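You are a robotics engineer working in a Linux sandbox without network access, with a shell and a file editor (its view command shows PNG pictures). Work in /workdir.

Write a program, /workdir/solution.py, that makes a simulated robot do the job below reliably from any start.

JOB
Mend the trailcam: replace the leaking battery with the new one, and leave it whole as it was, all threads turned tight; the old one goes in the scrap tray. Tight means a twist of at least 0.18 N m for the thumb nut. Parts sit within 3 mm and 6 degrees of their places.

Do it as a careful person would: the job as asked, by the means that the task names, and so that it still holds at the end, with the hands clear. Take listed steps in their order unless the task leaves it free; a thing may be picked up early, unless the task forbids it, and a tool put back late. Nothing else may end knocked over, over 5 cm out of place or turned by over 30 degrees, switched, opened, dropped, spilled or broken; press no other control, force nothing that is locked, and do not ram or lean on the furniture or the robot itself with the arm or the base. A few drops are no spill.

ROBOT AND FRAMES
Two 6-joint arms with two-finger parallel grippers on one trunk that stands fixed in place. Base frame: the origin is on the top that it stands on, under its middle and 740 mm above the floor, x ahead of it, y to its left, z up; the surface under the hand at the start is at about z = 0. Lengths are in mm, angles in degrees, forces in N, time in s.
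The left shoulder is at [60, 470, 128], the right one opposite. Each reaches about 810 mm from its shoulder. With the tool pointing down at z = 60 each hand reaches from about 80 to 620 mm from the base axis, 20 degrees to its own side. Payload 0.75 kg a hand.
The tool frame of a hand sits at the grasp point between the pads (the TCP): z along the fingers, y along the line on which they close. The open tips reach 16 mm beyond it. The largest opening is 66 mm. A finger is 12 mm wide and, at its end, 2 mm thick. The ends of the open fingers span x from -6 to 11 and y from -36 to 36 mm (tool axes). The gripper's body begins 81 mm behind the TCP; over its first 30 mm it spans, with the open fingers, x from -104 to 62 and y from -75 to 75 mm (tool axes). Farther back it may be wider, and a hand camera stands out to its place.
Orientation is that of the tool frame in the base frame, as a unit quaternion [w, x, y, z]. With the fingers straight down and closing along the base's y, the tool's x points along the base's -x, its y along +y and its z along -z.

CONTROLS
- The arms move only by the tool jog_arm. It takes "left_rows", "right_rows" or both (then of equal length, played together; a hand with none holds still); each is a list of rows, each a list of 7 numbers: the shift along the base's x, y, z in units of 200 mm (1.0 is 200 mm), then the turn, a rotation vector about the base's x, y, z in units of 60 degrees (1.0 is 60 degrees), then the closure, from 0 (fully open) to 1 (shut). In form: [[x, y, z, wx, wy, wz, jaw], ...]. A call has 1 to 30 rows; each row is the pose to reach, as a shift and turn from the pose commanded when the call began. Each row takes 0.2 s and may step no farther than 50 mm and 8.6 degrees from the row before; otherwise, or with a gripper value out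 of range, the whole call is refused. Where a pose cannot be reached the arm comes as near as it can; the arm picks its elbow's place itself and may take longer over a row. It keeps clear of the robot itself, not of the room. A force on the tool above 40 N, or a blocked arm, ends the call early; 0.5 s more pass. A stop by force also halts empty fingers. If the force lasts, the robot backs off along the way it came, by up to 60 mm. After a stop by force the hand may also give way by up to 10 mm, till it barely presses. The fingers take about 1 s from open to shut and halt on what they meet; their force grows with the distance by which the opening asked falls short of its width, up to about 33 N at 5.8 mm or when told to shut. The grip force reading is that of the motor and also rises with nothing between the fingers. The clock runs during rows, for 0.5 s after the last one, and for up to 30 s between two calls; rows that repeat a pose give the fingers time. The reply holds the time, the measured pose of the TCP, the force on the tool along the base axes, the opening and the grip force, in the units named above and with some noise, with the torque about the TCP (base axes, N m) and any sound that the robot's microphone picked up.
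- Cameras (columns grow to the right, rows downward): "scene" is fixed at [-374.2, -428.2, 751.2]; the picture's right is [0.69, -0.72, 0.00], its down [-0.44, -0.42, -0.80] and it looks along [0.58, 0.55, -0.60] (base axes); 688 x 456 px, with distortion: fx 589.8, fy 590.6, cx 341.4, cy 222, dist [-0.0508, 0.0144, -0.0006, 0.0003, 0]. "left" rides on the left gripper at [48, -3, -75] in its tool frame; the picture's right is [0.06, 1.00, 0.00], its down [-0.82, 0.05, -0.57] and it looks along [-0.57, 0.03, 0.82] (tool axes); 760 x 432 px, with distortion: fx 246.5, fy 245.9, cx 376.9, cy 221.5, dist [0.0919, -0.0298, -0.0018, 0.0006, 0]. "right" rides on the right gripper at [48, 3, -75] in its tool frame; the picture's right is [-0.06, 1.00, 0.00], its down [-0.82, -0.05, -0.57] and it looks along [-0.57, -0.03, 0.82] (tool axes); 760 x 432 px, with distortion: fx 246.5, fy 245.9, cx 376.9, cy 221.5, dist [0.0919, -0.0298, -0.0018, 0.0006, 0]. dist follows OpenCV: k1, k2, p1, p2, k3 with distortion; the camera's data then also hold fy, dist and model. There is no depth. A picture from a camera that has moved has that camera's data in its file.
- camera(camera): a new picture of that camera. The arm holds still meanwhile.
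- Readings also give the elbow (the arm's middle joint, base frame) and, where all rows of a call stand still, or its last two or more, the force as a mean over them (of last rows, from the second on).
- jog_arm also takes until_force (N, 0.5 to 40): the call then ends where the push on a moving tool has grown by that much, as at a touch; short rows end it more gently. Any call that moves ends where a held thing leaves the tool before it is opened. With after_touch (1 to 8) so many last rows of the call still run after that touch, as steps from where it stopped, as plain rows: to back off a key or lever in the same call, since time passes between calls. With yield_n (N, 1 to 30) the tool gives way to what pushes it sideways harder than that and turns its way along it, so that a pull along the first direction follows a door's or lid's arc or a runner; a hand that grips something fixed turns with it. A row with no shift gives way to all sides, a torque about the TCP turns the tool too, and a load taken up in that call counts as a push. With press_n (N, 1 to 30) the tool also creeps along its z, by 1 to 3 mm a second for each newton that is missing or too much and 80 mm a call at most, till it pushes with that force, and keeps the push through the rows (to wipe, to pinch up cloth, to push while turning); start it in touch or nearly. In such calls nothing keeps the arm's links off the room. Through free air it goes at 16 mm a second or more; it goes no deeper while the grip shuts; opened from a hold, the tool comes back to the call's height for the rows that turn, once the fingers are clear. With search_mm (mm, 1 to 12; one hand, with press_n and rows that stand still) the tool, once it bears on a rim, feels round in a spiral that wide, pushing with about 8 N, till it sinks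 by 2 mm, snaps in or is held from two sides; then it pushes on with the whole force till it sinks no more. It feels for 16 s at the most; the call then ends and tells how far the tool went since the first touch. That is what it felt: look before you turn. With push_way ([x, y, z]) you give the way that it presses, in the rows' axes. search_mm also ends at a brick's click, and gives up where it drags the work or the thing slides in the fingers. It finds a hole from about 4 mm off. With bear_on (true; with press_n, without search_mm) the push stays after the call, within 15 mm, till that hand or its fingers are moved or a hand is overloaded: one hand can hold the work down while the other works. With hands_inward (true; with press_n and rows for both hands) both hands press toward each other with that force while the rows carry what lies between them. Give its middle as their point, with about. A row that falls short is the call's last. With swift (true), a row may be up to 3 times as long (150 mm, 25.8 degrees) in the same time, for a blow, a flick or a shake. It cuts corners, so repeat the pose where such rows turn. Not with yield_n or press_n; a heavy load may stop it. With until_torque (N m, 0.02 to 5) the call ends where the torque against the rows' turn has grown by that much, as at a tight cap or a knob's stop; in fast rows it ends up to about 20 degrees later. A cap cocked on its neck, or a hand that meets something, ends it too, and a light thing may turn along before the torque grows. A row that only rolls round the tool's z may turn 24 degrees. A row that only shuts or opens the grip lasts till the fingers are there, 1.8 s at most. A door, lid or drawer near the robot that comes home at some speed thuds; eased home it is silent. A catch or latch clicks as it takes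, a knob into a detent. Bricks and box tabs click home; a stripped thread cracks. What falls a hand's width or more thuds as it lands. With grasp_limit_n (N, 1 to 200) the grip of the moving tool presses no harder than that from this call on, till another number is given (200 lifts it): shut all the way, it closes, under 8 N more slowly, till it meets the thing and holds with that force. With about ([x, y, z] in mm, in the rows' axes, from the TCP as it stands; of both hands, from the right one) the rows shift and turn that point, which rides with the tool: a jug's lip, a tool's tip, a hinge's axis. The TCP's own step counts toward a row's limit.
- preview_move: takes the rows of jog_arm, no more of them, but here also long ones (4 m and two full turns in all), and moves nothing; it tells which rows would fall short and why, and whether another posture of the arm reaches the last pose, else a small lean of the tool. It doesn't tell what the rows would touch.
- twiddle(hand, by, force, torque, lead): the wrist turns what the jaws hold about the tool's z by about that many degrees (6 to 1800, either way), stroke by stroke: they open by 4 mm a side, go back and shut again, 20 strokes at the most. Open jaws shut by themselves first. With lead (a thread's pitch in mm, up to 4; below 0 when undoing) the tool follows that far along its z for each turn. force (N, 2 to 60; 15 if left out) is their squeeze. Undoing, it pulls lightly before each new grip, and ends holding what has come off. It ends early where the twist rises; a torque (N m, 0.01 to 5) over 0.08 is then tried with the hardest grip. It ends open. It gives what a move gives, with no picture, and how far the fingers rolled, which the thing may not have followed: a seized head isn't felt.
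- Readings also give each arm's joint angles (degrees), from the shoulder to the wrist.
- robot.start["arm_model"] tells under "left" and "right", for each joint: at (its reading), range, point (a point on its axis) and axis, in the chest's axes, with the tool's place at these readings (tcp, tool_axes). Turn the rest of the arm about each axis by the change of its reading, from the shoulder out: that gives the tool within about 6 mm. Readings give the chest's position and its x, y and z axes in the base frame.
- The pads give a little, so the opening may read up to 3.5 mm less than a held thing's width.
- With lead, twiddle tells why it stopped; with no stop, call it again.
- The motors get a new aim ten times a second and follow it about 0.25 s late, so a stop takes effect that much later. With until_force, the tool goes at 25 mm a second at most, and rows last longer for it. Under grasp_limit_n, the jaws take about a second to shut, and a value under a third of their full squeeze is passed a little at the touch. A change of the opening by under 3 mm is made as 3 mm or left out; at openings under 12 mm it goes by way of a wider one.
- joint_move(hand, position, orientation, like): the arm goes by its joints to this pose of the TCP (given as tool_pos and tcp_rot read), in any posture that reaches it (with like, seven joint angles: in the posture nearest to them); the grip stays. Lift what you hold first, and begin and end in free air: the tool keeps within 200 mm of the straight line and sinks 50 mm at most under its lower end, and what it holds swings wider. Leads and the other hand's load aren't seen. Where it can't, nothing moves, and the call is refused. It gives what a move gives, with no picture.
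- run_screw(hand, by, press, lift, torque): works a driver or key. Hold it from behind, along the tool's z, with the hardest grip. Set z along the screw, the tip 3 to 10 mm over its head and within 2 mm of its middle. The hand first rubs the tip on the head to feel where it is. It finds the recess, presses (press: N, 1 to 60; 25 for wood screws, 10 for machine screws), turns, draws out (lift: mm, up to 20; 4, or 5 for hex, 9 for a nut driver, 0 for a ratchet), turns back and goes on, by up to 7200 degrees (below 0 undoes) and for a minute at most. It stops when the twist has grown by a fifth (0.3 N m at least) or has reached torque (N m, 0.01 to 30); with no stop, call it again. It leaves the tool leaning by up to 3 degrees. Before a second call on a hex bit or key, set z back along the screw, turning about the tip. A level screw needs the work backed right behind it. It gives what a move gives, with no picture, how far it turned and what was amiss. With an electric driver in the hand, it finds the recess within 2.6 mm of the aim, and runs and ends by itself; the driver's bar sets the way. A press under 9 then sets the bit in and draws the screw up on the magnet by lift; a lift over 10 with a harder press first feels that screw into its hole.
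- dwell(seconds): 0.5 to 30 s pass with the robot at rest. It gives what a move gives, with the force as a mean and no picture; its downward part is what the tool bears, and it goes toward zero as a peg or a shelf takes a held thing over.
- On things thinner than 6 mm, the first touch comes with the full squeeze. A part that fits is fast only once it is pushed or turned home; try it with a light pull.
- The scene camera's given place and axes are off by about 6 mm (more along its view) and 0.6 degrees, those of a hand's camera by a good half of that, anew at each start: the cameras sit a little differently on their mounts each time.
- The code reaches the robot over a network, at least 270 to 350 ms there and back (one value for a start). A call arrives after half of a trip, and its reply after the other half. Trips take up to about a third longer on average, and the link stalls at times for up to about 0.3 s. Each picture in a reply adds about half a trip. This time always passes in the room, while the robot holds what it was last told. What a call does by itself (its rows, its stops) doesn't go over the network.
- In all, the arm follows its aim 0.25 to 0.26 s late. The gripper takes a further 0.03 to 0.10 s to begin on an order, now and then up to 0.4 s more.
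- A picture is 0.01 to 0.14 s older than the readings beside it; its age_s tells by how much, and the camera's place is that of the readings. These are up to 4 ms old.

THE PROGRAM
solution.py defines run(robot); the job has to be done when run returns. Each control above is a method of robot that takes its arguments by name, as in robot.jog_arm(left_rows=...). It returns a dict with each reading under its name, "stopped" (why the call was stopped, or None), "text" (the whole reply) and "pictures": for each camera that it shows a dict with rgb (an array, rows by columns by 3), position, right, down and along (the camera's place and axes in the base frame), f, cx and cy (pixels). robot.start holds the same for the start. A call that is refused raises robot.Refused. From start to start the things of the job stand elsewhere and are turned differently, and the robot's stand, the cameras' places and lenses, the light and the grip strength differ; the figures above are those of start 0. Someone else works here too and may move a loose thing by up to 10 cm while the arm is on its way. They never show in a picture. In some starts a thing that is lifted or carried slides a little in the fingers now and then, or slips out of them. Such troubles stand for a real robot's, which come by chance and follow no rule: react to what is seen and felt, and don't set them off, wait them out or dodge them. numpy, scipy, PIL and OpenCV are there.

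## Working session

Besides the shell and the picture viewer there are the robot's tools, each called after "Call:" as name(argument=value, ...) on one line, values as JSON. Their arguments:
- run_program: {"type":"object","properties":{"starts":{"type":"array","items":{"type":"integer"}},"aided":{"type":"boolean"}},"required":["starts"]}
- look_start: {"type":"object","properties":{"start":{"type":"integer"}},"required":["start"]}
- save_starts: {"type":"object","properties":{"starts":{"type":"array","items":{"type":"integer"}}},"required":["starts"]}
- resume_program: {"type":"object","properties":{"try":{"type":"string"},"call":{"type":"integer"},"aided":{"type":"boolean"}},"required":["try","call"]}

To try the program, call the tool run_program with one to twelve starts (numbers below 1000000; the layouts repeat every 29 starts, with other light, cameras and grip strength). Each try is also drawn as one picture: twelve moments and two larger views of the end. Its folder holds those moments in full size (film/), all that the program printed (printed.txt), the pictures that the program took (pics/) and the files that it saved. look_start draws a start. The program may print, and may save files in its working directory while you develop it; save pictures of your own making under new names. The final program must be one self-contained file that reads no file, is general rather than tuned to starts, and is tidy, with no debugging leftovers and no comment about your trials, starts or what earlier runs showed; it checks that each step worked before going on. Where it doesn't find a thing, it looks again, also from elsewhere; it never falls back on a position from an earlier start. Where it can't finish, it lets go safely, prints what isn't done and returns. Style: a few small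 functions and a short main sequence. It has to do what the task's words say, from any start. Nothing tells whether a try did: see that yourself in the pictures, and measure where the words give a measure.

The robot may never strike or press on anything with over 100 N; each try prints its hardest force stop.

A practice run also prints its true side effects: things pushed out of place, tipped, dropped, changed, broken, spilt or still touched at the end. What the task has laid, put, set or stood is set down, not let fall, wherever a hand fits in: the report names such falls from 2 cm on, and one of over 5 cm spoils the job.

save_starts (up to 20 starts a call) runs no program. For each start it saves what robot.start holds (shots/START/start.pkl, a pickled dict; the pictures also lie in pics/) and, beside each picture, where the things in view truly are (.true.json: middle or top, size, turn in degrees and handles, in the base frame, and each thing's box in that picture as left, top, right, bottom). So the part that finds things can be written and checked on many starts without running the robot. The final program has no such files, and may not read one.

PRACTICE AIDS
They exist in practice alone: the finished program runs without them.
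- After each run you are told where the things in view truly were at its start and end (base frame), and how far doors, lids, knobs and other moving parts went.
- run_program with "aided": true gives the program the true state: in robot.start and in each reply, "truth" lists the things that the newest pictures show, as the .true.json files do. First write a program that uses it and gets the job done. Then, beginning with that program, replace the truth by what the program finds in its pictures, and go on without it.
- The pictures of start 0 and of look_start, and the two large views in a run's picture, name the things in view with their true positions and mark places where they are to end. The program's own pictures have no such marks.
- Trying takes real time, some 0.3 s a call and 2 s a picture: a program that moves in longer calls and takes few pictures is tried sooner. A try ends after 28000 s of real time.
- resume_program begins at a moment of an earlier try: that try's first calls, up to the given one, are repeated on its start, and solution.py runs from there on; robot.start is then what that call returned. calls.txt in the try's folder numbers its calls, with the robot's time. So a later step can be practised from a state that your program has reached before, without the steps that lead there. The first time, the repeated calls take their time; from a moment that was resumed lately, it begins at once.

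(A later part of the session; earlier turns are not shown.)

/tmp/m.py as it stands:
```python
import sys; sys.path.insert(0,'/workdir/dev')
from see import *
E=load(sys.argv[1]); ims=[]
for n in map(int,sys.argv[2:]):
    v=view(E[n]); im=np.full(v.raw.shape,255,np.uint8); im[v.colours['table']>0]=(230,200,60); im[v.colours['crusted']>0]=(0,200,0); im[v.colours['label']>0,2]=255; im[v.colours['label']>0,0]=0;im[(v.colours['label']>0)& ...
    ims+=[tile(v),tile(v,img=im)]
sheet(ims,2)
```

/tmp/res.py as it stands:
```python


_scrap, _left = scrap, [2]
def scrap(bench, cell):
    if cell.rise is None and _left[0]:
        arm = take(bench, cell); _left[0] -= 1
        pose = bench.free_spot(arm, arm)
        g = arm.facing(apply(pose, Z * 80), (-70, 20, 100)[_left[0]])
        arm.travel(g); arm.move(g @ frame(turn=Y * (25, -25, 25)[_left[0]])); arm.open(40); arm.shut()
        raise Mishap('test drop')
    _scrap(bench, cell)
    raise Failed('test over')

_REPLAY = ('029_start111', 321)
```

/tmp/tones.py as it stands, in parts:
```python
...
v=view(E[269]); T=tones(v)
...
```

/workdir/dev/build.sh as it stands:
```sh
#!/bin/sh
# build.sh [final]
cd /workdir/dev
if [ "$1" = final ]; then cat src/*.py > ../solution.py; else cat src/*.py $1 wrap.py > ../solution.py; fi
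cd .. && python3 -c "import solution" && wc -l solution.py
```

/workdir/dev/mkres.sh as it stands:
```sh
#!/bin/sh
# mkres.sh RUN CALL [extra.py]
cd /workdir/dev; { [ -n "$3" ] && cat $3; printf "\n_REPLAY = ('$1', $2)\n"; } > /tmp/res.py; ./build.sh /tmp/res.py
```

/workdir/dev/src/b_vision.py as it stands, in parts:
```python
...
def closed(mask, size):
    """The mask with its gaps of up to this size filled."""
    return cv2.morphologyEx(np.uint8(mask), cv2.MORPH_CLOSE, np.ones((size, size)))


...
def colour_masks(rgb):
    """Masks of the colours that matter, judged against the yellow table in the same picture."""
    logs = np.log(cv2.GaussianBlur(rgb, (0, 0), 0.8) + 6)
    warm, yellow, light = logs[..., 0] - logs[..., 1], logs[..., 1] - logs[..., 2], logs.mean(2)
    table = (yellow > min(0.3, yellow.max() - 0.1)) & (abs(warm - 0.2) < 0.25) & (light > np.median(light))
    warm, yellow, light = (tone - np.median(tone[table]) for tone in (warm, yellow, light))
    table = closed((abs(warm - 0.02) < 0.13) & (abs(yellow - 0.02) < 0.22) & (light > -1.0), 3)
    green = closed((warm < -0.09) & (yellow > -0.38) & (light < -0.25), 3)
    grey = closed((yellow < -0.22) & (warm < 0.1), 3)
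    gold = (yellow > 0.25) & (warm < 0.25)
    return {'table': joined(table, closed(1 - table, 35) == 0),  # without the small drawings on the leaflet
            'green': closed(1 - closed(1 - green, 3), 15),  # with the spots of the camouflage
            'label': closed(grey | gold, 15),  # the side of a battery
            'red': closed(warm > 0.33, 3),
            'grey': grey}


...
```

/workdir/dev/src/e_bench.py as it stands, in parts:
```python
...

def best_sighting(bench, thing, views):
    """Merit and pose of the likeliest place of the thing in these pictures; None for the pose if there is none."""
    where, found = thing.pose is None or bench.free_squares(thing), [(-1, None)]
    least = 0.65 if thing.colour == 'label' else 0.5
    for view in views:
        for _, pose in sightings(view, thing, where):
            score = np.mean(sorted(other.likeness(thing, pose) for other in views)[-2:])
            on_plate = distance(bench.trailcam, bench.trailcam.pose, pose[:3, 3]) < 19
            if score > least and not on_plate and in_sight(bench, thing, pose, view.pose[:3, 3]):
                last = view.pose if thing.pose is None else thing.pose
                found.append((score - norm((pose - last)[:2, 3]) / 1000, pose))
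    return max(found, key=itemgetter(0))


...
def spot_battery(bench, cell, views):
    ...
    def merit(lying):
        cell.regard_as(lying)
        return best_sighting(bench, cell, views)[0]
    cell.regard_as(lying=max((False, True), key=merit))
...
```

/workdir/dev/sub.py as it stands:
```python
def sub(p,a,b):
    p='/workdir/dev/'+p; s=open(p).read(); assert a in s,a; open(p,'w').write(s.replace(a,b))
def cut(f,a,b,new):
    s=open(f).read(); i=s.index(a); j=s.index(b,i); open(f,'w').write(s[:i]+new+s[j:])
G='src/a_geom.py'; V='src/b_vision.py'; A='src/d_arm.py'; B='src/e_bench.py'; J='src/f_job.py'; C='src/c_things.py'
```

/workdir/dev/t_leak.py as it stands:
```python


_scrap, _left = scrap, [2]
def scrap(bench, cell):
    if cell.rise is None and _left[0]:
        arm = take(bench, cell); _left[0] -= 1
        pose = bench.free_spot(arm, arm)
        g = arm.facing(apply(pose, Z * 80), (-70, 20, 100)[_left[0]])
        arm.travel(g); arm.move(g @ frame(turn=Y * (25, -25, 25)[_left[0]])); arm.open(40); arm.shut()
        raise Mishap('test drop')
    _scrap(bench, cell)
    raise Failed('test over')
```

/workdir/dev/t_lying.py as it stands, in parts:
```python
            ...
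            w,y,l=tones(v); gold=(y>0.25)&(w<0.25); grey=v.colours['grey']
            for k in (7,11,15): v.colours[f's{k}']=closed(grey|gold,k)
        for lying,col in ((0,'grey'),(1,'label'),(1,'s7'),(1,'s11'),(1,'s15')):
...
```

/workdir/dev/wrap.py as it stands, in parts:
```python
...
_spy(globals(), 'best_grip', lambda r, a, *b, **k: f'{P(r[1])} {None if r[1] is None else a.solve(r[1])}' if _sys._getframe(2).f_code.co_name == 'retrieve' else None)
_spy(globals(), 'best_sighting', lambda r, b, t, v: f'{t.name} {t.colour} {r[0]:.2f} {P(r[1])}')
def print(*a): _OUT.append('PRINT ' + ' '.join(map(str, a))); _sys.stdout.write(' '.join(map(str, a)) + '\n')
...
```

```bash
cd /workdir/dev && sed -n '/^321 /,$p' ../runs/030_start111/out.txt | grep -E "PRINT|T \('leak|# (loc|best|spot|hover|check|lower|sightings leak)|shut|PICT" | cut -c1-170 | head -75; N=$(sed -n '/test drop/,$p' ../runs/030_start111/out.txt | grep PICT | head -4 | cut -d' ' -f1 | tr '\n' ' '); sed -i "s/im\[v.colours\['crusted'\]>0\]=(0,200,0); //; s/im\[(v.colours\['label'\]>0)&(v.colours\['crusted'\]==0),1\]=0;//" /tmp/m.py; python3 /tmp/m.py 030_start111 $N
```

```text
321 search/look_round/look PICTURE left
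      # sightings leaking battery 0.96 [215. 250.] 0; 0.70 [ 86. 183.] 0; 0.39 [416. 553.] 0
      # sightings leaking battery 0.96 [214. 250.] 0; 0.55 [196. 137.] 0; 0.26 [414. 367.] 0
      # sightings leaking battery 0.96 [214. 251.] 0; 0.68 [ 84. 188.] 0; 0.42 [ 9. 63.] 0
      # sightings leaking battery 0.95 [214. 251.] 0; 0.66 [ 85. 188.] 0; 0.60 [209.  42.] 0
      # sightings leaking battery 0.90 [215. 251.] 0; 0.75 [ 89. 181.] 0; 0.52 [32.  6.] 0
      # best_sighting leaking battery grey 0.95 [214.1 251.2   1.5] yaw 0.0 z [0. 0. 1.]
      # sightings leaking battery 0.68 [440. 599.] 88; 0.48 [216. 254.] 4; 0.40 [444. 339.] 91
      # sightings leaking battery 0.70 [197. 113.] 82; 0.50 [225. 259.] 48; 0.49 [260. -46.] 168
      # sightings leaking battery 0.57 [200. 110.] 85; 0.49 [226. 242.] 153; 0.44 [-22.  34.] 17
      # sightings leaking battery 0.79 [207.   1.] 92; 0.53 [201. 112.] 85; 0.50 [-26.  30.] 31
      # sightings leaking battery 0.62 [  6. -33.] 65; 0.59 [201. -57.] 96; 0.56 [337. 721.] -3
      # best_sighting leaking battery label -1.00 None
      # sightings leaking battery 0.96 [215. 250.] 0; 0.70 [ 86. 183.] 0; 0.39 [416. 553.] 0
      # sightings leaking battery 0.96 [214. 250.] 0; 0.55 [196. 137.] 0; 0.26 [414. 367.] 0
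      # sightings leaking battery 0.96 [214. 251.] 0; 0.68 [ 84. 188.] 0; 0.42 [ 9. 63.] 0
      # sightings leaking battery 0.95 [214. 251.] 0; 0.66 [ 85. 188.] 0; 0.60 [209.  42.] 0
      # sightings leaking battery 0.90 [215. 251.] 0; 0.75 [ 89. 181.] 0; 0.52 [32.  6.] 0
      # best_sighting leaking battery grey 0.95 [214.1 251.2   1.5] yaw 0.0 z [0. 0. 1.]
      # spot leaking battery True [214.1 251.2   1.5] yaw 180.0 z [0. 0. 1.]
325 scrap/take/pick_up/hover/look PICTURE left
      # sightings leaking battery 0.98 [214. 251.] 0; 0.65 [ 94. 194.] 0; 0.37 [ 623. -122.] 0
      # best_sighting leaking battery grey 0.98 [214.3 251.3   1.5] yaw 0.0 z [0. 0. 1.]
      # spot leaking battery True [214.3 251.3   1.5] yaw 180.0 z [0. 0. 1.]
      # hover left leaking battery [214.3 251.2   1.5] yaw 110.0 z [0. 0. 1.] grip [215.3 248.4  55. ] yaw 110.0 z [ 0.  0. -1.]
327 scrap/take/pick_up/look PICTURE left
334 take/pick_up/grasp/close_on/shut t=751.7 l p=[223.7, 252.4, 52.6] j7=-14.1 F=[0.8, -4.4, 0.6] Tz=0.02 gap=24.4/32.9 
      T ('leaking battery', '[219.0, 257.0, 25.0]', 78.0, 0)
      T ('leaking battery', '[220.0, 258.0, 65.0]', 77.0, 0)
336 scrap/take/pick_up/check_hold/look PICTURE left
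      # check_hold leaking battery [-0.64  0.05 -1.45] [ 0.04  0.37 -0.15]
      T ('leaking battery', '[220.0, 261.0, 49.0]', 73.0, 0)
      T ('leaking battery', '[224.0, 250.0, 51.0]', 71.0, 25)
      T ('leaking battery', '[236.0, 203.0, 13.0]', 15.0, 90)
340 scrap/shut t=764.2 l p=[220.0, 257.2, 75.8] j7=-43.5 F=[-2.2, 1.3, -2.2] Tz=0.11 gap=0.0/22.3 
PRINT scrap leaking battery: test drop
348 search/look_round/look PICTURE left
350 search/look_round/look PICTURE left
352 search/look_round/look PICTURE left
354 search/look_round/look PICTURE left
356 search/look_round/look PICTURE left
      # sightings leaking battery 0.60 [225. 202.] 0; 0.34 [151. 406.] 0; 0.34 [422. 581.] 0
      # sightings leaking battery 0.71 [314. 211.] 0; 0.69 [221. 204.] 0; 0.56 [197. 135.] 0
      # sightings leaking battery 0.73 [224. 210.] 0; 0.70 [313. 212.] 0; 0.68 [ 84. 186.] 0
      # sightings leaking battery 0.71 [ 88. 185.] 0; 0.60 [210.  49.] 0; 0.59 [226. 209.] 0
      # sightings leaking battery 0.65 [ 88. 182.] 0; 0.56 [31. -9.] 0; 0.48 [226. 205.] 0
      # best_sighting leaking battery grey 0.61 [223.8 210.    0. ] yaw 0.0 z [0. 0. 1.]
      # sightings leaking battery 0.81 [230. 195.] 101; 0.48 [447. 235.] 90; 0.35 [250. 725.] -175
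      # sightings leaking battery 0.83 [230. 195.] 102; 0.63 [198. 111.] 85; 0.44 [200. 723.] -1
      # sightings leaking battery 0.75 [231. 193.] 102; 0.59 [202. 112.] 91; 0.45 [-24.  32.] 25
      # sightings leaking battery 0.66 [227. 192.] 111; 0.53 [204. -19.] 92; 0.50 [-140.  374.] 86
      # sightings leaking battery 0.69 [ 12. -30.] 48; 0.62 [226. 195.] 110; 0.55 [267. 111.] 94
      # best_sighting leaking battery label 0.78 [229.8 195.5   0. ] yaw 102.0 z [0. 0. 1.]
      # sightings leaking battery 0.81 [230. 195.] 101; 0.48 [447. 235.] 90; 0.35 [250. 725.] -175
      # sightings leaking battery 0.83 [230. 195.] 102; 0.63 [198. 111.] 85; 0.44 [200. 723.] -1
      # sightings leaking battery 0.75 [231. 193.] 102; 0.59 [202. 112.] 91; 0.45 [-24.  32.] 25
      # sightings leaking battery 0.66 [227. 192.] 111; 0.53 [204. -19.] 92; 0.50 [-140.  374.] 86
      # sightings leaking battery 0.69 [ 12. -30.] 48; 0.62 [226. 195.] 110; 0.55 [267. 111.] 94
      # best_sighting leaking battery label 0.78 [229.8 195.5   0. ] yaw 102.0 z [0. 0. 1.]
      # spot leaking battery True [229.8 195.5   0. ] yaw 102.0 z [0. 0. 1.]
362 scrap/take/pick_up/hover/look PICTURE left
      # sightings leaking battery 0.75 [317. 213.] 170; 0.56 [229. 195.] 109; 0.53 [217. 137.] -179
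      # best_sighting leaking battery label -1.00 None
      # spot leaking battery False [229.8 195.5   0. ] yaw -78.0 z [0. 0. 1.]
366 pick_up/hover/search/look_round/look PICTURE left
368 pick_up/hover/search/look_round/look PICTURE left
370 pick_up/hover/search/look_round/look PICTURE left
372 pick_up/hover/search/look_round/look PICTURE left
374 pick_up/hover/search/look_round/look PICTURE left
      # sightings leaking battery 0.70 [ 88. 177.] 0; 0.66 [223. 199.] 0; 0.45 [200. 126.] 0
      # sightings leaking battery 0.72 [223. 202.] 0; 0.71 [313. 211.] 0; 0.55 [197. 130.] 0
      # sightings leaking battery 0.62 [225. 205.] 0; 0.32 [254.  48.] 0; 0.32 [ 414. -523.] 0
      # sightings leaking battery 0.71 [ 88. 183.] 0; 0.68 [227. 207.] 0; 0.46 [207. -23.] 0
      # sightings leaking battery 0.63 [ 88. 180.] 0; 0.49 [227. 202.] 0; 0.48 [266. 127.] 0
      # best_sighting leaking battery grey 0.65 [223.1 201.8   0. ] yaw 0.0 z [0. 0. 1.]
```

View /workdir/pics/a.png

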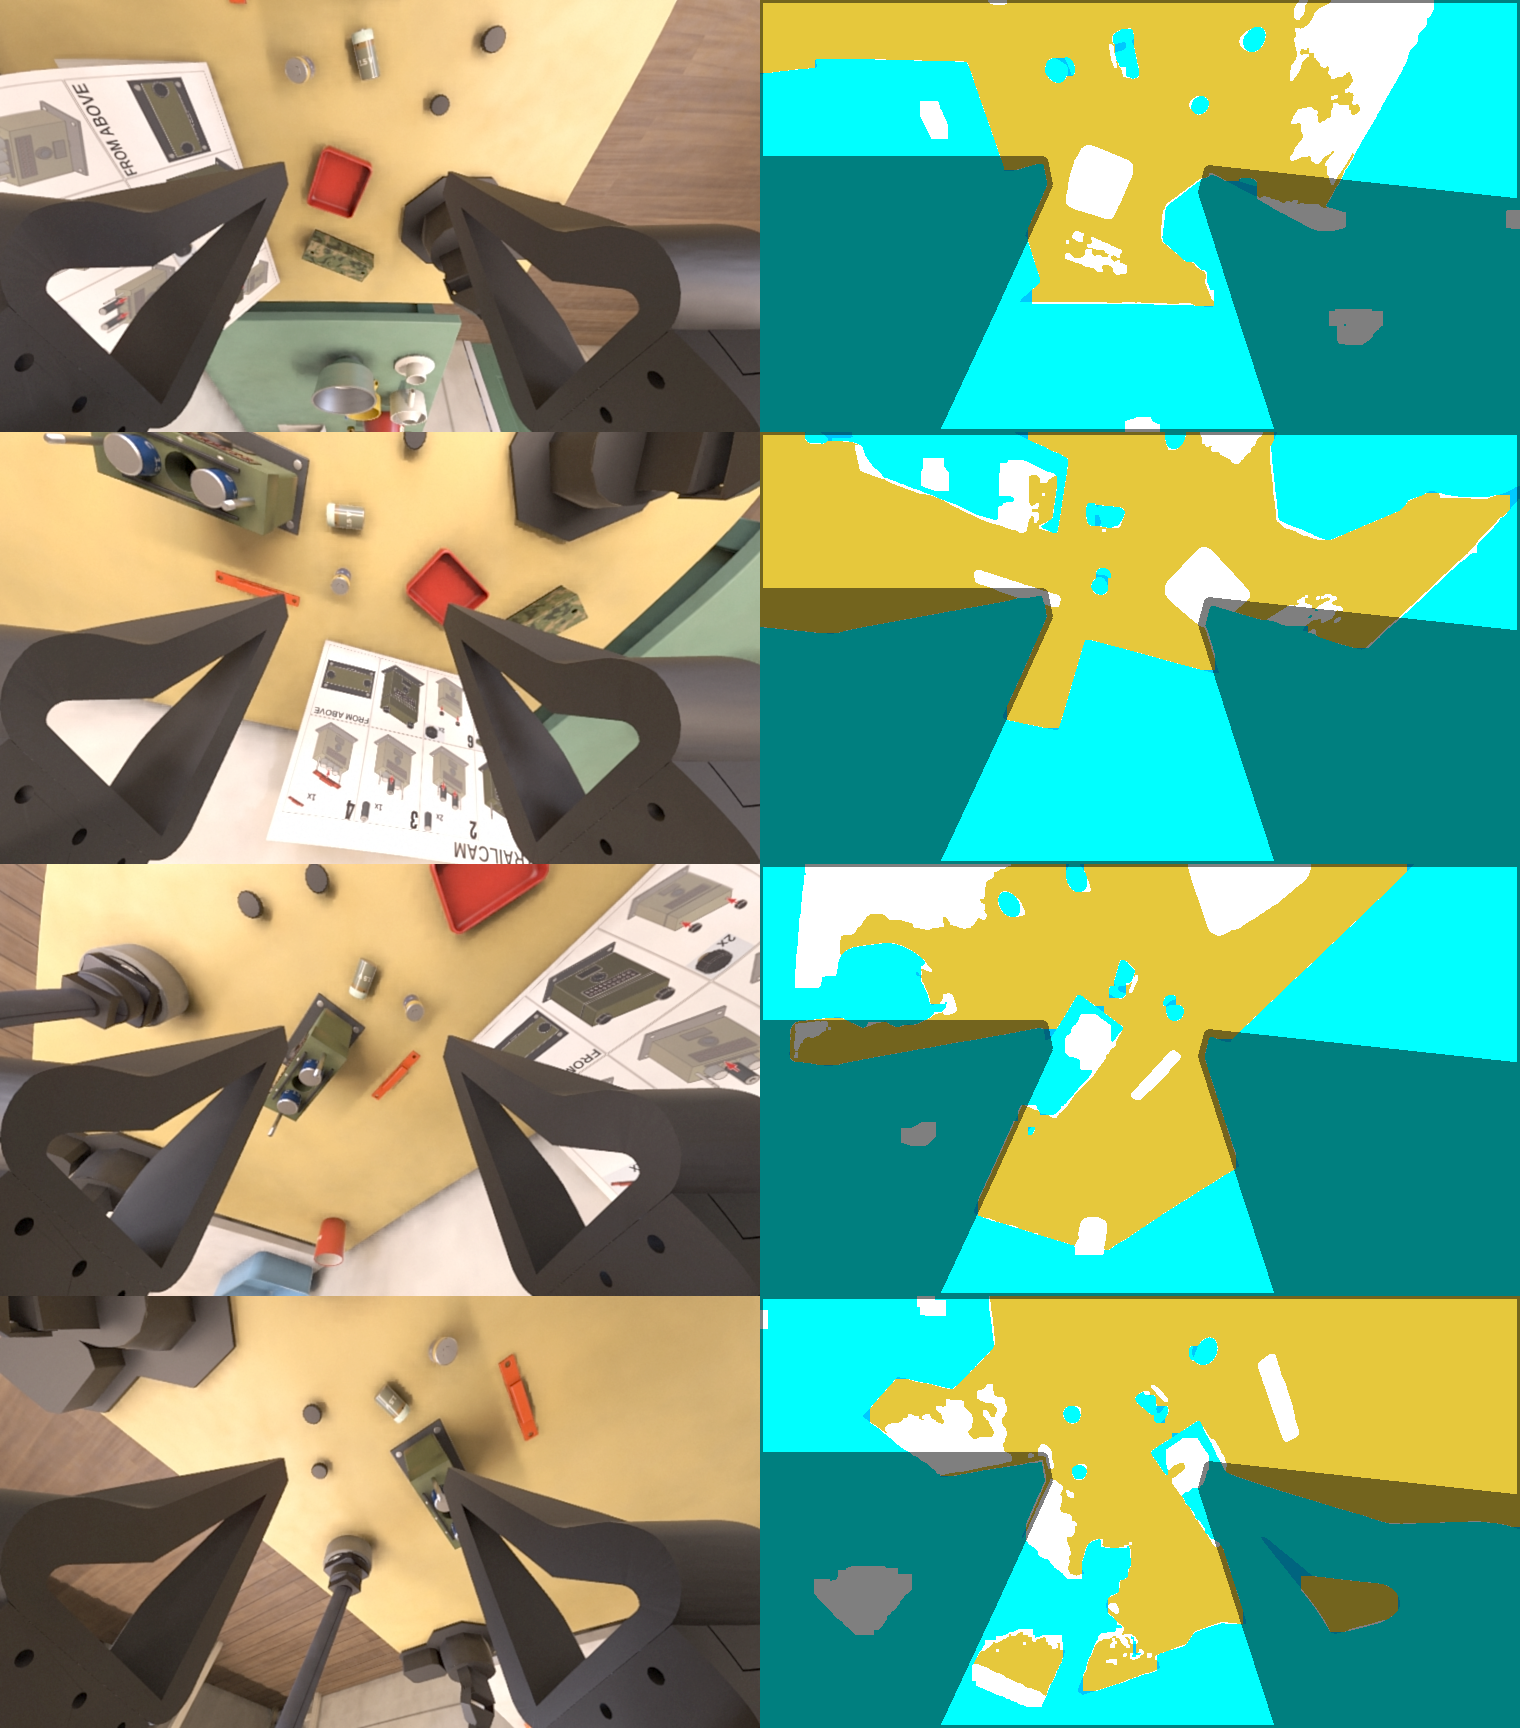

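```bash
cd /workdir/dev && python3 - <<'EOF'
from sub import *
sub('t_lying.py',"for k in (7,11,15): v.colours[f's{k}']=closed(grey|gold,k)","for k,a,b in ((7,-0.09,15),(11,-0.06,15),(15,-0.06,21)): v.colours[f's{k}']=closed(grey|gold|(w<a),b)")
EOF
python3 t_lying.py 'new battery' 020_start20 021_start11 | grep -v "| 1 | .* | 0 |"; python3 t_lying.py 'leaking battery' 030_start111 | head -6; python3 /tmp/m.py 030_start111 362
```

```text
020_start20 | 59 | 5 | [178.0, 153.0, 13.0] | 90 | grey 0.62 [-4.  8.] | label 0.92 [2. 4.] | s7 0.92 [2. 4.] | s11 0.92 [2. 4.] | s15 0.92 [2. 4.]
020_start20 | 72 | 1 | [178.0, 153.0, 13.0] | 90 | grey 0.69 [-14.   6.] | label 0.86 [3. 3.] | s7 0.86 [3. 3.] | s11 0.86 [3. 3.] | s15 0.87 [3. 3.]
020_start20 | 101 | 1 | [48.0, 180.0, 13.0] | 90 | grey 0.75 [ 5. -5.] | label 0.85 [3. 0.] | s7 0.85 [3. 0.] | s11 0.85 [3. 0.] | s15 0.85 [3. 0.]
020_start20 | 153 | 5 | [117.0, 147.0, 25.0] | 0 | grey 0.92 [4. 1.] | label 0.45 [11. -4.] | s7 0.45 [11. -4.] | s11 0.45 [11. -4.] | s15 0.45 [11. -4.]
020_start20 | 189 | 5 | [131.0, 153.0, 13.0] | 90 | grey 0.63 [-3.  3.] | label 0.91 [3. 1.] | s7 0.91 [3. 1.] | s11 0.91 [3. 1.] | s15 0.91 [3. 1.]
020_start20 | 202 | 1 | [131.0, 153.0, 13.0] | 90 | grey 0.67 [-11.   6.] | label 0.91 [1. 2.] | s7 0.91 [1. 2.] | s11 0.91 [1. 2.] | s15 0.91 [1. 2.]
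020_start20 | 231 | 1 | [50.0, 178.0, 13.0] | 90 | grey 0.75 [ 5. -4.] | label 0.85 [ 3. -1.] | s7 0.85 [ 3. -1.] | s11 0.85 [ 3. -1.] | s15 0.85 [ 3. -1.]
021_start11 | 60 | 5 | [164.0, 168.0, 13.0] | 90 | grey 0.64 [-7. -1.] | label 0.91 [ 3. -2.] | s7 0.91 [ 3. -2.] | s11 0.91 [ 3. -2.] | s15 0.91 [ 3. -2.]
021_start11 | 72 | 1 | [164.0, 168.0, 13.0] | 90 | grey 0.71 [-7. -3.] | label 0.93 [ 2. -2.] | s7 0.93 [ 2. -2.] | s11 0.93 [ 2. -2.] | s15 0.93 [ 2. -2.]
021_start11 | 103 | 1 | [390.0, 328.0, 13.0] | 90 | grey 0.77 [4. 0.] | label 0.84 [ 7. -3.] | s7 0.84 [ 7. -3.] | s11 0.84 [ 8. -4.] | s15 0.85 [ 8. -4.]
021_start11 | 162 | 5 | [101.0, 148.0, 25.0] | 0 | grey 0.93 [ 4. -3.] | label 0.44 [ 11. -12.] | s7 0.44 [ 11. -12.] | s11 0.44 [ 11. -12.] | s15 0.44 [ 11. -12.]
021_start11 | 199 | 5 | [85.0, 168.0, 25.0] | 0 | grey 0.93 [ 3. -3.] | label 0.43 [12.  2.] | s7 0.43 [12.  2.] | s11 0.43 [12.  2.] | s15 0.43 [12.  2.]
030_start111 | 313 | 5 | [221.0, 258.0, 25.0] | 0 | grey 0.96 [-7. -7.] | label 0.45 [ 3. -4.] | s7 0.43 [-20. -16.] | s11 0.46 [-13.  -1.] | s15 0.46 [-13.  -1.]
030_start111 | 325 | 1 | [221.0, 258.0, 25.0] | 0 | grey 0.95 [-6. -6.] | label 0.52 [  6. -16.] | s7 0.52 [  6. -17.] | s11 0.53 [  6. -17.] | s15 0.53 [  6. -17.]
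030_start111 | 348 | 5 | [236.0, 203.0, 13.0] | 90 | grey 0.64 [-12.   7.] | label 0.82 [-6. -8.] | s7 0.83 [-6. -8.] | s11 0.88 [-6. -9.] | s15 0.88 [-6. -9.]
030_start111 | 362 | 1 | [236.0, 203.0, 13.0] | 90 | grey 0.46 [-11.   5.] | label 0.56 [-7. -8.] | s7 0.57 [-7. -8.] | s11 0.82 [-5. -7.] | s15 0.82 [-5. -7.]
030_start111 | 366 | 5 | [236.0, 203.0, 13.0] | 90 | grey 0.66 [-13.  -1.] | label 0.83 [-7. -7.] | s7 0.84 [-7. -8.] | s11 0.89 [-7. -8.] | s15 0.87 [-7. -8.]
030_start111 | 379 | 1 | [236.0, 203.0, 13.0] | 90 | grey 0.47 [-12.   5.] | label 0.58 [-6. -7.] | s7 0.79 [-5. -8.] | s11 0.87 [-6. -7.] | s15 0.87 [-6. -7.]
```

View /workdir/pics/a.png

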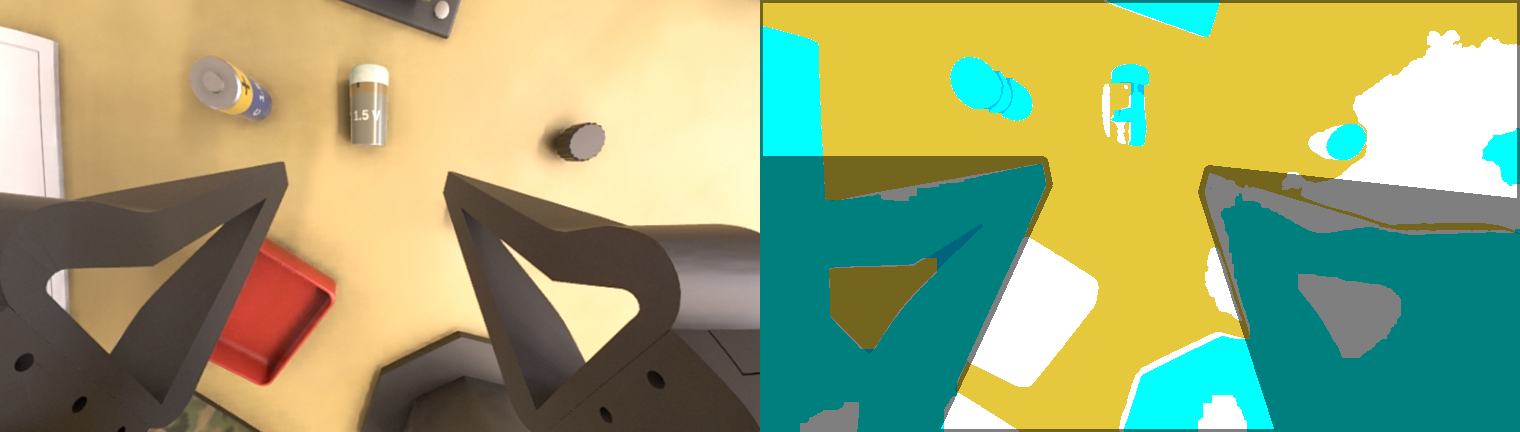

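```bash
cd /workdir/dev && python3 - <<'EOF'
from sub import *
sub(V,"    gold = (yellow > 0.25) & (warm < 0.25)\n","    gold, dull = (yellow > 0.25) & (warm < 0.25), (warm < -0.06) & (light < -0.1)\n")
sub(V,"closed(grey | gold, 15)","closed(grey | gold | dull, 15)")
sub(B,"def best_sighting(bench, thing, views):","def best_sighting(bench, thing, views, least=0.5):")
sub(B,"    least = 0.65 if thing.colour == 'label' else 0.5\n","")
sub(B,"return best_sighting(bench, cell, views)[0]","return best_sighting(bench, cell, views, 0.65 if lying else 0.5)[0]")
EOF
./mkres.sh 030_start111 356 t_leak.py
```

```text
1413 solution.py
```

Call:
resume_program(try="030_start111", call=356, aided=true)

```text
start 111: the program ran to its end; ended at 802 s after 0 calls; force stops 0; side effects: none; picture: runs/031_start111/film.png
truly, at the start (base frame, mm): new battery middle [318.0, 221.0, 25.0], turned -158.0 degrees; top cover middle [240.0, 70.0, 145.0], turned -90.0 degrees; thumb nut middle [240.0, 126.0, 174.0], turned -90.0 degrees; thumb nut middle [240.0, 14.0, 174.0], turned -90.0 degrees; cam scrap top [281.0, 384.0, 4.0], turned -111.0 degrees; scrap tray middle [281.0, 384.0, 13.0], turned -111.0 degrees; leaflet middle [533.0, 435.0, 133.0], turned -88.0 degrees; mug middle [598.0, -443.0, 48.0], turned -60.0 degrees
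truly, at the end (base frame, mm): battery middle [240.0, 100.0, 122.0], turned -90.0 degrees; battery middle [240.0, 40.0, 122.0], turned -90.0 degrees; new battery middle [318.0, 221.0, 25.0], turned -158.0 degrees; contact bar middle [387.0, 99.0, 6.0], turned -89.0 degrees; top cover middle [288.0, 546.0, 20.0], turned -29.0 degrees; thumb nut middle [80.0, 184.0, 9.0], turned -32.0 degrees; thumb nut middle [131.0, 257.0, 9.0], turned 0.0 degrees; leaking battery middle [236.0, 203.0, 13.0], turned 15.0 degrees; cam scrap top [281.0, 384.0, 4.0], turned -111.0 degrees; scrap tray middle [281.0, 384.0, 13.0], turned -111.0 degrees; leaflet middle [533.0, 435.0, 133.0], turned -88.0 degrees; mug middle [598.0, -443.0, 48.0], turned -60.0 degrees
scrap leaking battery: stopped in row 16 (left hand): the held thing left the tool; the commanded pose is now the measured one
ench, *steps[0])
    ~~~~~~~^^^^^^^^^^^^^^^^^^
  File "solution.py", line 1285, in attempt
    search(bench, part)
    ~~~~~~^^^^^^^^^^^^^
  File "solution.py", line 901, in search
    if (spot_battery if last and isinstance(thing, Battery) else spot)(bench, thing, views):
       ~~~~~~~~~~~~~~~~~~~~~~~~~~~~~~~~~~~~~~~~~~~~~~~~~~~~~~~~~~~~~~~^^^^^^^^^^^^^^^^^^^^^
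  File "solution.py", line 888, in spot_battery
    cell.regard_as(lying=max((False, True), key=merit))
                         ~~~^^^^^^^^^^^^^^^^^^^^^^^^^^
  File "solution.py", line 887, in merit
    return best_sighting(bench, cell, views, 0.65 if lying else 0.5)[0]
           ~~~~~~~~~~~~~^^^^^^^^^^^^^^^^^^^^^^^^^^^^^^^^^^^^^^^^^^^^
  File "solution.py", line 1376, in _new
    r = old(*a, **k); t = say(r, *a, **k)
                          ~~~^^^^^^^^^^^^
TypeError: <lambda>() takes 4 positional arguments but 5 were given
```

```bash
cd /workdir/dev && sed -i "s/'best_sighting', lambda r, b, t, v:/'best_sighting', lambda r, b, t, *v:/" wrap.py && ./mkres.sh 030_start111 356 t_leak.py
```

```text
1413 solution.py
```

Call:
resume_program(try="030_start111", call=356, aided=true)

```text
start 111: the program ran to its end; ended at 1682 s after 356 calls; force stops 0; side effects: cam cell old on the floor; cam cover on the floor; picture: runs/032_start111/film.png
truly, at the start (base frame, mm): new battery middle [318.0, 221.0, 25.0], turned -158.0 degrees; top cover middle [240.0, 70.0, 145.0], turned -90.0 degrees; thumb nut middle [240.0, 126.0, 174.0], turned -90.0 degrees; thumb nut middle [240.0, 14.0, 174.0], turned -90.0 degrees; cam scrap top [281.0, 384.0, 4.0], turned -111.0 degrees; scrap tray middle [281.0, 384.0, 13.0], turned -111.0 degrees; leaflet middle [533.0, 435.0, 133.0], turned -88.0 degrees; mug middle [598.0, -443.0, 48.0], turned -60.0 degrees
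truly, at the end (base frame, mm): battery middle [240.0, 100.0, 122.0], turned -90.0 degrees; battery middle [240.0, 40.0, 122.0], turned -90.0 degrees; new battery middle [318.0, 221.0, 25.0], turned -158.0 degrees; contact bar middle [387.0, 99.0, 6.0], turned -89.0 degrees; thumb nut middle [131.0, 257.0, 9.0], turned 0.0 degrees; cam scrap top [380.0, 502.0, 4.0], turned -170.0 degrees; scrap tray middle [380.0, 502.0, 13.0], turned -170.0 degrees; leaflet middle [539.0, 434.0, 133.0], turned -89.0 degrees; mug middle [598.0, -443.0, 48.0], turned -60.0 degrees
scrap leaking battery: stopped in row 16 (left hand): the held thing left the tool; the commanded pose is now the measured one
scrap leaking battery: test drop
scrap leaking battery: test drop
Stopped, as the leaking battery was not found. Not done: scrap leaking battery, fit new battery, fit contact bar, fit cover, fit thumb nut, fit thumb nut
```

```bash
cd /workdir/dev && sed -n '/^356 /,$p' ../runs/032_start111/out.txt | grep -v "# settle\|# sightings\|# fit\|# move\|settle/move\|lower/move" | cut -c1-170 | head -120
```

```text
356 search/look_round/look PICTURE left
      # best_sighting leaking battery grey 0.61 [223.8 210.    0. ] yaw 0.0 z [0. 0. 1.]
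      # best_sighting leaking battery label 0.84 [229.4 195.3   0. ] yaw 104.0 z [0. 0. 1.]
      # best_sighting leaking battery label 0.84 [229.4 195.3   0. ] yaw 104.0 z [0. 0. 1.]
      # spot leaking battery True [229.4 195.3   0. ] yaw 104.0 z [0. 0. 1.]
357 scrap/take/pick_up/open t=824.6 l p=[233.5, 239.4, 322.2] j7=-143.5 F=[1.0, 0.3, 0.1] Tz=-0.01 gap=65.6/0.1 
358 take/pick_up/hover/travel/move t=829.2 l p=[232.5, 242.7, 281.9] j7=-39.8 F=[5.2, -8.1, 6.6] Tz=-0.04 gap=65.6/0.1 
359 take/pick_up/hover/travel/move t=833.7 l p=[230.5, 247.4, 241.8] j7=63.6 F=[5.8, -6.8, 5.3] Tz=-0.04 gap=65.6/0.0 
360 take/pick_up/hover/travel/move t=838.1 l p=[227.5, 250.9, 208.8] j7=150.9 F=[-0.4, -0.9, -0.9] Tz=0.04 gap=65.6/0.0 
361 take/pick_up/hover/travel/move t=840.2 l p=[224.2, 250.7, 114.0] j7=146.3 F=[0.1, -0.7, -0.6] Tz=-0.07 gap=65.6/0.0 
362 scrap/take/pick_up/hover/look PICTURE left
      # best_sighting leaking battery label 0.86 [230.5 195.3   0. ] yaw 106.5 z [0. 0. 1.]
      # spot leaking battery True [230.5 195.3   0. ] yaw -73.5 z [0. 0. 1.]
      # hover left leaking battery [230.5 195.3   0. ] yaw -73.5 z [0. 0. 1.] grip [226.1 210.3  24.6] yaw -73.5 z [ 0.1  -0.33 -0.94]
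363 scrap/take/pick_up/move t=843.2 l p=[227.8, 223.2, 47.9] j7=147.6 F=[0.4, -0.9, 1.3] Tz=-0.1 gap=65.6/0.1 
364 scrap/take/pick_up/look PICTURE left
      # likeness leaking battery 0.72
365 scrap/take/pick_up/grasp/open t=844.9 l p=[228.0, 223.1, 48.0] j7=147.2 F=[-1.5, 0.2, 0.9] Tz=-0.1 gap=45.6/0.1 
367 scrap/take/pick_up/grasp/move t=849.0 l p=[230.2, 211.5, 22.1] j7=143.7 F=[-1.7, -0.5, 0.0] Tz=-0.03 gap=45.6/0.0 
376 take/pick_up/grasp/close_on/shut t=863.5 l p=[228.8, 212.8, 20.6] j7=146.6 F=[1.9, -3.2, 1.2] Tz=-0.09 gap=24.4/32.2 
      T ('leaking battery', '[235.0, 203.0, 13.0]', 17.0, 90)
377 scrap/take/pick_up/lift/move t=866.9 l p=[229.3, 216.3, 57.7] j7=151.6 F=[-3.1, 3.3, -3.7] Tz=0.01 gap=24.4/32.9 
      T ('leaking battery', '[234.0, 205.0, 50.0]', 16.0, 90)
378 scrap/take/pick_up/check_hold/look PICTURE left
      # check_hold leaking battery [ 1.56 -0.03  3.06] [ -0.6  -15.42   0.09]
379 take/hand_over/set_down/travel/move t=871.3 l p=[233.0, 222.0, 211.7] j7=158.3 F=[-2.4, 4.4, -5.2] Tz=0.04 gap=24.4/33.3 
      T ('leaking battery', '[233.0, 208.0, 204.0]', 15.0, 91)
380 take/hand_over/set_down/travel/move t=875.9 l p=[166.4, 231.0, 215.4] j7=70.5 F=[3.9, -8.0, 2.2] Tz=-0.02 gap=24.4/32.8 
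      T ('leaking battery', '[150.0, 231.0, 201.0]', -129.0, 114)
381 take/hand_over/set_down/travel/move t=880.4 l p=[102.4, 239.8, 216.8] j7=-5.9 F=[0.8, -4.3, 2.1] Tz=-0.07 gap=24.4/33.0 
      T ('leaking battery', '[100.0, 256.0, 201.0]', 150.0, 108)
382 take/hand_over/set_down/travel/move t=884.9 l p=[50.1, 247.9, 217.2] j7=-67.2 F=[0.8, 0.9, -3.7] Tz=0.05 gap=24.4/32.7 
      T ('leaking battery', '[60.0, 257.0, 205.0]', 92.0, 89)
383 take/hand_over/set_down/travel/move t=887.7 l p=[47.9, 243.4, 65.6] j7=-55.7 F=[0.4, -0.8, -0.4] Tz=0.05 gap=24.4/32.8 
      T ('leaking battery', '[62.0, 254.0, 54.0]', 92.0, 89)
384 take/hand_over/set_down/check_hold/look PICTURE left
      # check_hold leaking battery [ 1.69 -0.11  2.8 ] [ -0.6  -15.42   0.05]
385 scrap/take/hand_over/set_down/move t=890.5 l p=[48.2, 245.1, 36.2] j7=-53.4 F=[0.4, 2.2, -3.2] Tz=-0.05 gap=24.4/32.9 
      T ('leaking battery', '[63.0, 256.0, 25.0]', 91.0, 89)
      T ('leaking battery', '[62.0, 255.0, 22.0]', 91.0, 90)
      T ('leaking battery', '[62.0, 254.0, 20.0]', 91.0, 89)
      T ('leaking battery', '[62.0, 255.0, 17.0]', 91.0, 89)
      T ('leaking battery', '[62.0, 254.0, 15.0]', 91.0, 90)
      T ('leaking battery', '[61.0, 254.0, 13.0]', 90.0, 90)
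      T ('leaking battery', '[62.0, 253.0, 13.0]', 90.0, 90)
      # lower left -0.8
393 scrap/take/hand_over/set_down/move t=906.3 l p=[45.9, 242.2, 24.1] j7=-51.1 F=[0.2, -1.9, -3.1] Tz=-0.04 gap=24.4/33.0 
      T ('leaking battery', '[61.0, 253.0, 13.0]', 90.0, 90)
394 take/hand_over/set_down/let_go/open t=907.5 l p=[45.2, 242.6, 23.9] j7=-51.1 F=[-0.3, -2.2, -3.6] Tz=-0.02 gap=39.6/0.1 
      T ('leaking battery', '[61.0, 255.0, 13.0]', 90.0, 90)
395 take/hand_over/set_down/let_go/move t=910.1 l p=[45.7, 242.7, 56.8] j7=-55.1 F=[0.5, -0.1, -0.5] Tz=0.02 gap=39.6/0.2 
396 scrap/take/hand_over/pick_up/open t=911.5 l p=[45.7, 242.6, 56.8] j7=-55.1 F=[0.3, -0.2, -1.0] Tz=0.0 gap=65.6/0.1 
397 hand_over/pick_up/hover/travel/move t=914.1 l p=[48.7, 246.7, 216.0] j7=-66.7 F=[-0.4, 0.0, -0.7] Tz=0.03 gap=65.6/0.0 
398 hand_over/pick_up/hover/travel/move t=917.7 l p=[-16.2, 240.6, 217.8] j7=-46.9 F=[0.7, 1.6, -0.3] Tz=0.02 gap=65.6/0.0 
399 hand_over/pick_up/hover/travel/move t=920.0 l p=[-16.2, 238.4, 105.3] j7=-37.4 F=[2.4, 1.1, -0.6] Tz=-0.05 gap=65.6/0.1 
400 take/hand_over/pick_up/hover/look PICTURE left
      # best_sighting leaking battery label 0.81 [ 52.5 253.1  -0.8] yaw -2.0 z [0. 0. 1.]
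      # spot leaking battery True [ 52.5 253.1  -0.8] yaw -2.0 z [0. 0. 1.]
      # hover left leaking battery [ 52.5 253.1  -0.8] yaw -2.0 z [0. 0. 1.] grip [ 34.6 253.8  21.5] yaw -2.0 z [ 0.57 -0.02 -0.82]
401 scrap/take/hand_over/pick_up/move t=922.9 l p=[22.2, 243.6, 48.7] j7=-35.5 F=[0.1, -0.8, -1.2] Tz=0.08 gap=65.6/0.0 
402 scrap/take/hand_over/pick_up/look PICTURE left
      # likeness leaking battery 0.81
403 take/hand_over/pick_up/grasp/open t=924.6 l p=[21.4, 243.5, 48.7] j7=-35.5 F=[-0.2, -0.5, 0.2] Tz=0.07 gap=45.6/0.0 
405 take/hand_over/pick_up/grasp/move t=928.7 l p=[37.4, 242.8, 23.5] j7=-33.6 F=[1.5, 1.6, 2.0] Tz=0.07 gap=45.6/0.0 
408 hand_over/pick_up/grasp/close_on/shut t=933.4 l p=[37.6, 242.7, 24.0] j7=-33.8 F=[2.5, 3.4, 1.8] Tz=0.08 gap=24.6/33.4 
      T ('leaking battery', '[61.0, 256.0, 13.0]', 89.0, 90)
409 take/hand_over/pick_up/lift/move t=937.0 l p=[37.5, 242.1, 64.1] j7=-39.1 F=[-5.2, -7.9, -2.6] Tz=0.18 gap=24.6/33.2 
      T ('leaking battery', '[60.0, 255.0, 52.0]', 89.0, 90)
410 take/hand_over/pick_up/check_hold/look PICTURE left
      # check_hold leaking battery [ 3.03  0.41 -3.54] [ 0.13 -0.12 -0.19]
411 take/hand_over/set_down/travel/move t=941.1 l p=[39.5, 245.3, 251.5] j7=-59.2 F=[-0.3, -0.3, -2.0] Tz=0.09 gap=24.6/33.1 
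      T ('leaking battery', '[57.0, 255.0, 238.0]', 90.0, 90)
412 take/hand_over/set_down/travel/move t=945.9 l p=[134.3, 244.9, 252.2] j7=37.7 F=[0.1, 0.4, 3.1] Tz=0.2 gap=24.6/32.3 
      T ('leaking battery', '[140.0, 268.0, 231.0]', 173.0, 121)
413 take/hand_over/set_down/travel/move t=950.5 l p=[211.7, 244.7, 254.3] j7=115.6 F=[0.0, 2.6, -2.5] Tz=-0.24 gap=24.6/32.0 
      T ('leaking battery', '[216.0, 257.0, 226.0]', -118.0, 179)
414 take/hand_over/set_down/travel/move t=953.6 l p=[210.9, 238.7, 89.4] j7=142.4 F=[-0.5, 0.5, -3.0] Tz=0.07 gap=24.6/33.1 
      T ('leaking battery', '[217.0, 256.0, 64.0]', -118.0, 179)
415 take/hand_over/set_down/check_hold/look PICTURE left
      # check_hold leaking battery [27.44  0.24 20.23] [ -0.03 -55.14  -0.18]
416 scrap/take/hand_over/set_down/move t=956.3 l p=[213.5, 238.2, 59.0] j7=147.5 F=[-0.8, -0.3, -1.1] Tz=-0.07 gap=24.6/32.6 
      T ('leaking battery', '[221.0, 257.0, 35.0]', -118.0, 179)
      T ('leaking battery', '[220.0, 257.0, 32.0]', -118.0, 179)
      T ('leaking battery', '[220.0, 258.0, 29.0]', -118.0, 179)
      T ('leaking battery', '[220.0, 258.0, 25.0]', -118.0, 179)
      T ('leaking battery', '[220.0, 257.0, 25.0]', -118.0, 178)
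      T ('leaking battery', '[220.0, 257.0, 25.0]', -119.0, 179)
      # lower left 2.3
422 scrap/take/hand_over/set_down/move t=968.0 l p=[212.6, 238.0, 48.6] j7=149.4 F=[0.5, 0.7, -2.2] Tz=-0.07 gap=24.6/32.9 
423 take/hand_over/set_down/let_go/open t=969.3 l p=[212.5, 237.9, 48.7] j7=149.4 F=[0.8, 0.1, -2.6] Tz=-0.07 gap=39.6/0.1 
      T ('leaking battery', '[221.0, 257.0, 23.0]', -119.0, 180)
424 take/hand_over/set_down/let_go/move t=971.7 l p=[212.6, 237.8, 75.3] j7=145.0 F=[0.7, -0.2, 0.5] Tz=-0.02 gap=39.6/0.0 
      T ('leaking battery', '[221.0, 257.0, 25.0]', -119.0, 180)
425 scrap/take/hand_over/pick_up/open t=973.2 l p=[212.6, 237.8, 75.4] j7=145.1 F=[1.2, 3.5, -0.1] Tz=-0.17 gap=65.6/0.0 
426 hand_over/pick_up/hover/travel/move t=976.0 l p=[213.1, 243.4, 220.2] j7=121.2 F=[0.1, -0.3, -1.1] Tz=-0.05 gap=65.6/0.0 
427 hand_over/pick_up/hover/travel/move t=981.0 l p=[222.5, 249.2, 215.3] j7=46.5 F=[-0.4, -0.9, -5.3] Tz=0.13 gap=65.6/0.0 
428 hand_over/pick_up/hover/travel/move t=986.0 l p=[229.7, 256.2, 209.6] j7=-15.5 F=[-0.1, 0.1, -2.4] Tz=0.01 gap=65.6/0.1 
429 hand_over/pick_up/hover/travel/move t=987.8 l p=[227.9, 255.8, 152.7] j7=-15.3 F=[-1.2, 1.5, -1.7] Tz=0.0 gap=65.6/0.0 
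430 take/hand_over/pick_up/hover/look PICTURE left
      # best_sighting leaking battery grey 0.88 [215.  250.3   2.4] yaw 0.0 z [0. 0. 1.]
      # spot leaking battery True [215.  250.3   2.4] yaw 180.0 z [0. 0. 1.]
      # hover left leaking battery [214.9 250.8   2.5] yaw 109.5 z [0. 0. 1.] grip [215.9 248.   56. ] yaw 109.5 z [ 0.  0. -1.]
431 scrap/take/hand_over/pick_up/move t=990.6 l p=[223.9, 253.0, 75.6] j7=-14.6 F=[-1.4, 3.2, -1.9] Tz=0.04 gap=65.6/0.1 
432 scrap/take/hand_over/pick_up/look PICTURE left
      # likeness leaking battery 0.90
433 take/hand_over/pick_up/grasp/open t=992.6 l p=[224.1, 252.9, 75.9] j7=-14.6 F=[0.1, 1.0, -2.3] Tz=-0.01 gap=45.6/0.0 
435 take/hand_over/pick_up/grasp/move t=996.5 l p=[224.1, 253.1, 53.2] j7=-15.3 F=[0.2, 0.7, -2.4] Tz=-0.01 gap=45.6/0.0 
437 hand_over/pick_up/grasp/close_on/shut t=999.6 l p=[224.6, 252.2, 53.8] j7=-15.3 F=[0.0, -0.1, -0.7] Tz=0.0 gap=24.6/32.0 
438 take/hand_over/pick_up/lift/move t=1003.2 l p=[226.9, 253.1, 93.9] j7=-15.3 F=[-1.5, 1.2, -2.3] Tz=-0.03 gap=24.6/33.0 
      T ('leaking battery', '[222.0, 257.0, 65.0]', -119.0, 179)
439 take/hand_over/pick_up/check_hold/look PICTURE left
      # check_hold leaking battery [-0.15 -0.3  -0.63] [-0.42  0.16  0.08]
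440 scrap/travel/move t=1007.0 l p=[229.4, 255.8, 245.7] j7=-15.6 F=[-0.9, 1.4, -4.4] Tz=-0.02 gap=24.6/33.0 
      T ('leaking battery', '[223.0, 259.0, 217.0]', -119.0, 179)
441 scrap/travel/move t=1011.2 l p=[227.4, 259.3, 245.3] j7=70.3 F=[1.0, -2.1, 0.7] Tz=-0.02 gap=24.6/33.0 
      T ('leaking battery', '[219.0, 258.0, 216.0]', -33.0, 179)
442 scrap/travel/move t=1014.2 l p=[226.1, 255.5, 77.3] j7=70.9 F=[0.1, -2.1, -2.5] Tz=-0.01 gap=24.6/33.1 
      T ('leaking battery', '[219.0, 257.0, 48.0]', -33.0, 179)
443 scrap/move t=1018.3 l p=[223.4, 260.5, 74.1] j7=45.5 F=[0.5, -0.9, -1.5] Tz=0.0 gap=24.6/32.7 
      T ('leaking battery', '[208.0, 254.0, 53.0]', -36.0, 155)
```

```bash
cd /workdir/dev && sed -n '/^443 /,$p' ../runs/032_start111/out.txt | grep -E -B1 "T \('(scrap tray|top cover|leaflet)|PRINT|# hover" | cut -c1-170 | head -50; sed -n '/^443 /,/^447/p' ../runs/032_start111/out.txt | grep "T ("
```

```text
      T ('leaking battery', '[207.0, 269.0, 8.0]', -35.0, 179)
PRINT scrap leaking battery: test drop
--
      T ('leaking battery', '[275.0, 427.0, 22.0]', -34.0, 180)
      T ('scrap tray', '[366.0, 490.0, 13.0]', -152.0, 0)
      T ('top cover', '[298.0, 574.0, 20.0]', -5.0, 0)
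--
      T ('cam scrap', '[380.0, 502.0, 4.0]', -170.0, None)
      T ('leaflet', '[539.0, 434.0, 133.0]', -89.0, 0)
      T ('leaking battery', '[305.0, 539.0, 6.0]', -33.0, 176)
      T ('scrap tray', '[380.0, 502.0, 13.0]', -170.0, 0)
      T ('top cover', '[297.0, 581.0, 20.0]', 0.0, 0)
--
      T ('leaking battery', '[327.0, 635.0, 6.0]', -33.0, 175)
      T ('top cover', '[423.0, 366.0, -616.0]', -36.0, 128)
--
      T ('leaking battery', '[359.0, 1170.0, -712.0]', 16.0, 23)
      T ('top cover', '[584.0, -89.0, -714.0]', 97.0, 90)
--
      # spot leaking battery True [98.8  9.9  0. ] yaw 180.0 z [0. 0. 1.]
PRINT Stopped, as the leaking battery was not found. Not done: scrap leaking battery, fit new battery, fit contact bar, fit cover, fit thumb nut, fit thumb nut
      T ('leaking battery', '[208.0, 254.0, 53.0]', -36.0, 155)
      T ('leaking battery', '[200.0, 250.0, 24.0]', -35.0, 179)
      T ('leaking battery', '[207.0, 269.0, 8.0]', -35.0, 179)
      T ('leaking battery', '[237.0, 314.0, 8.0]', -35.0, 180)
```

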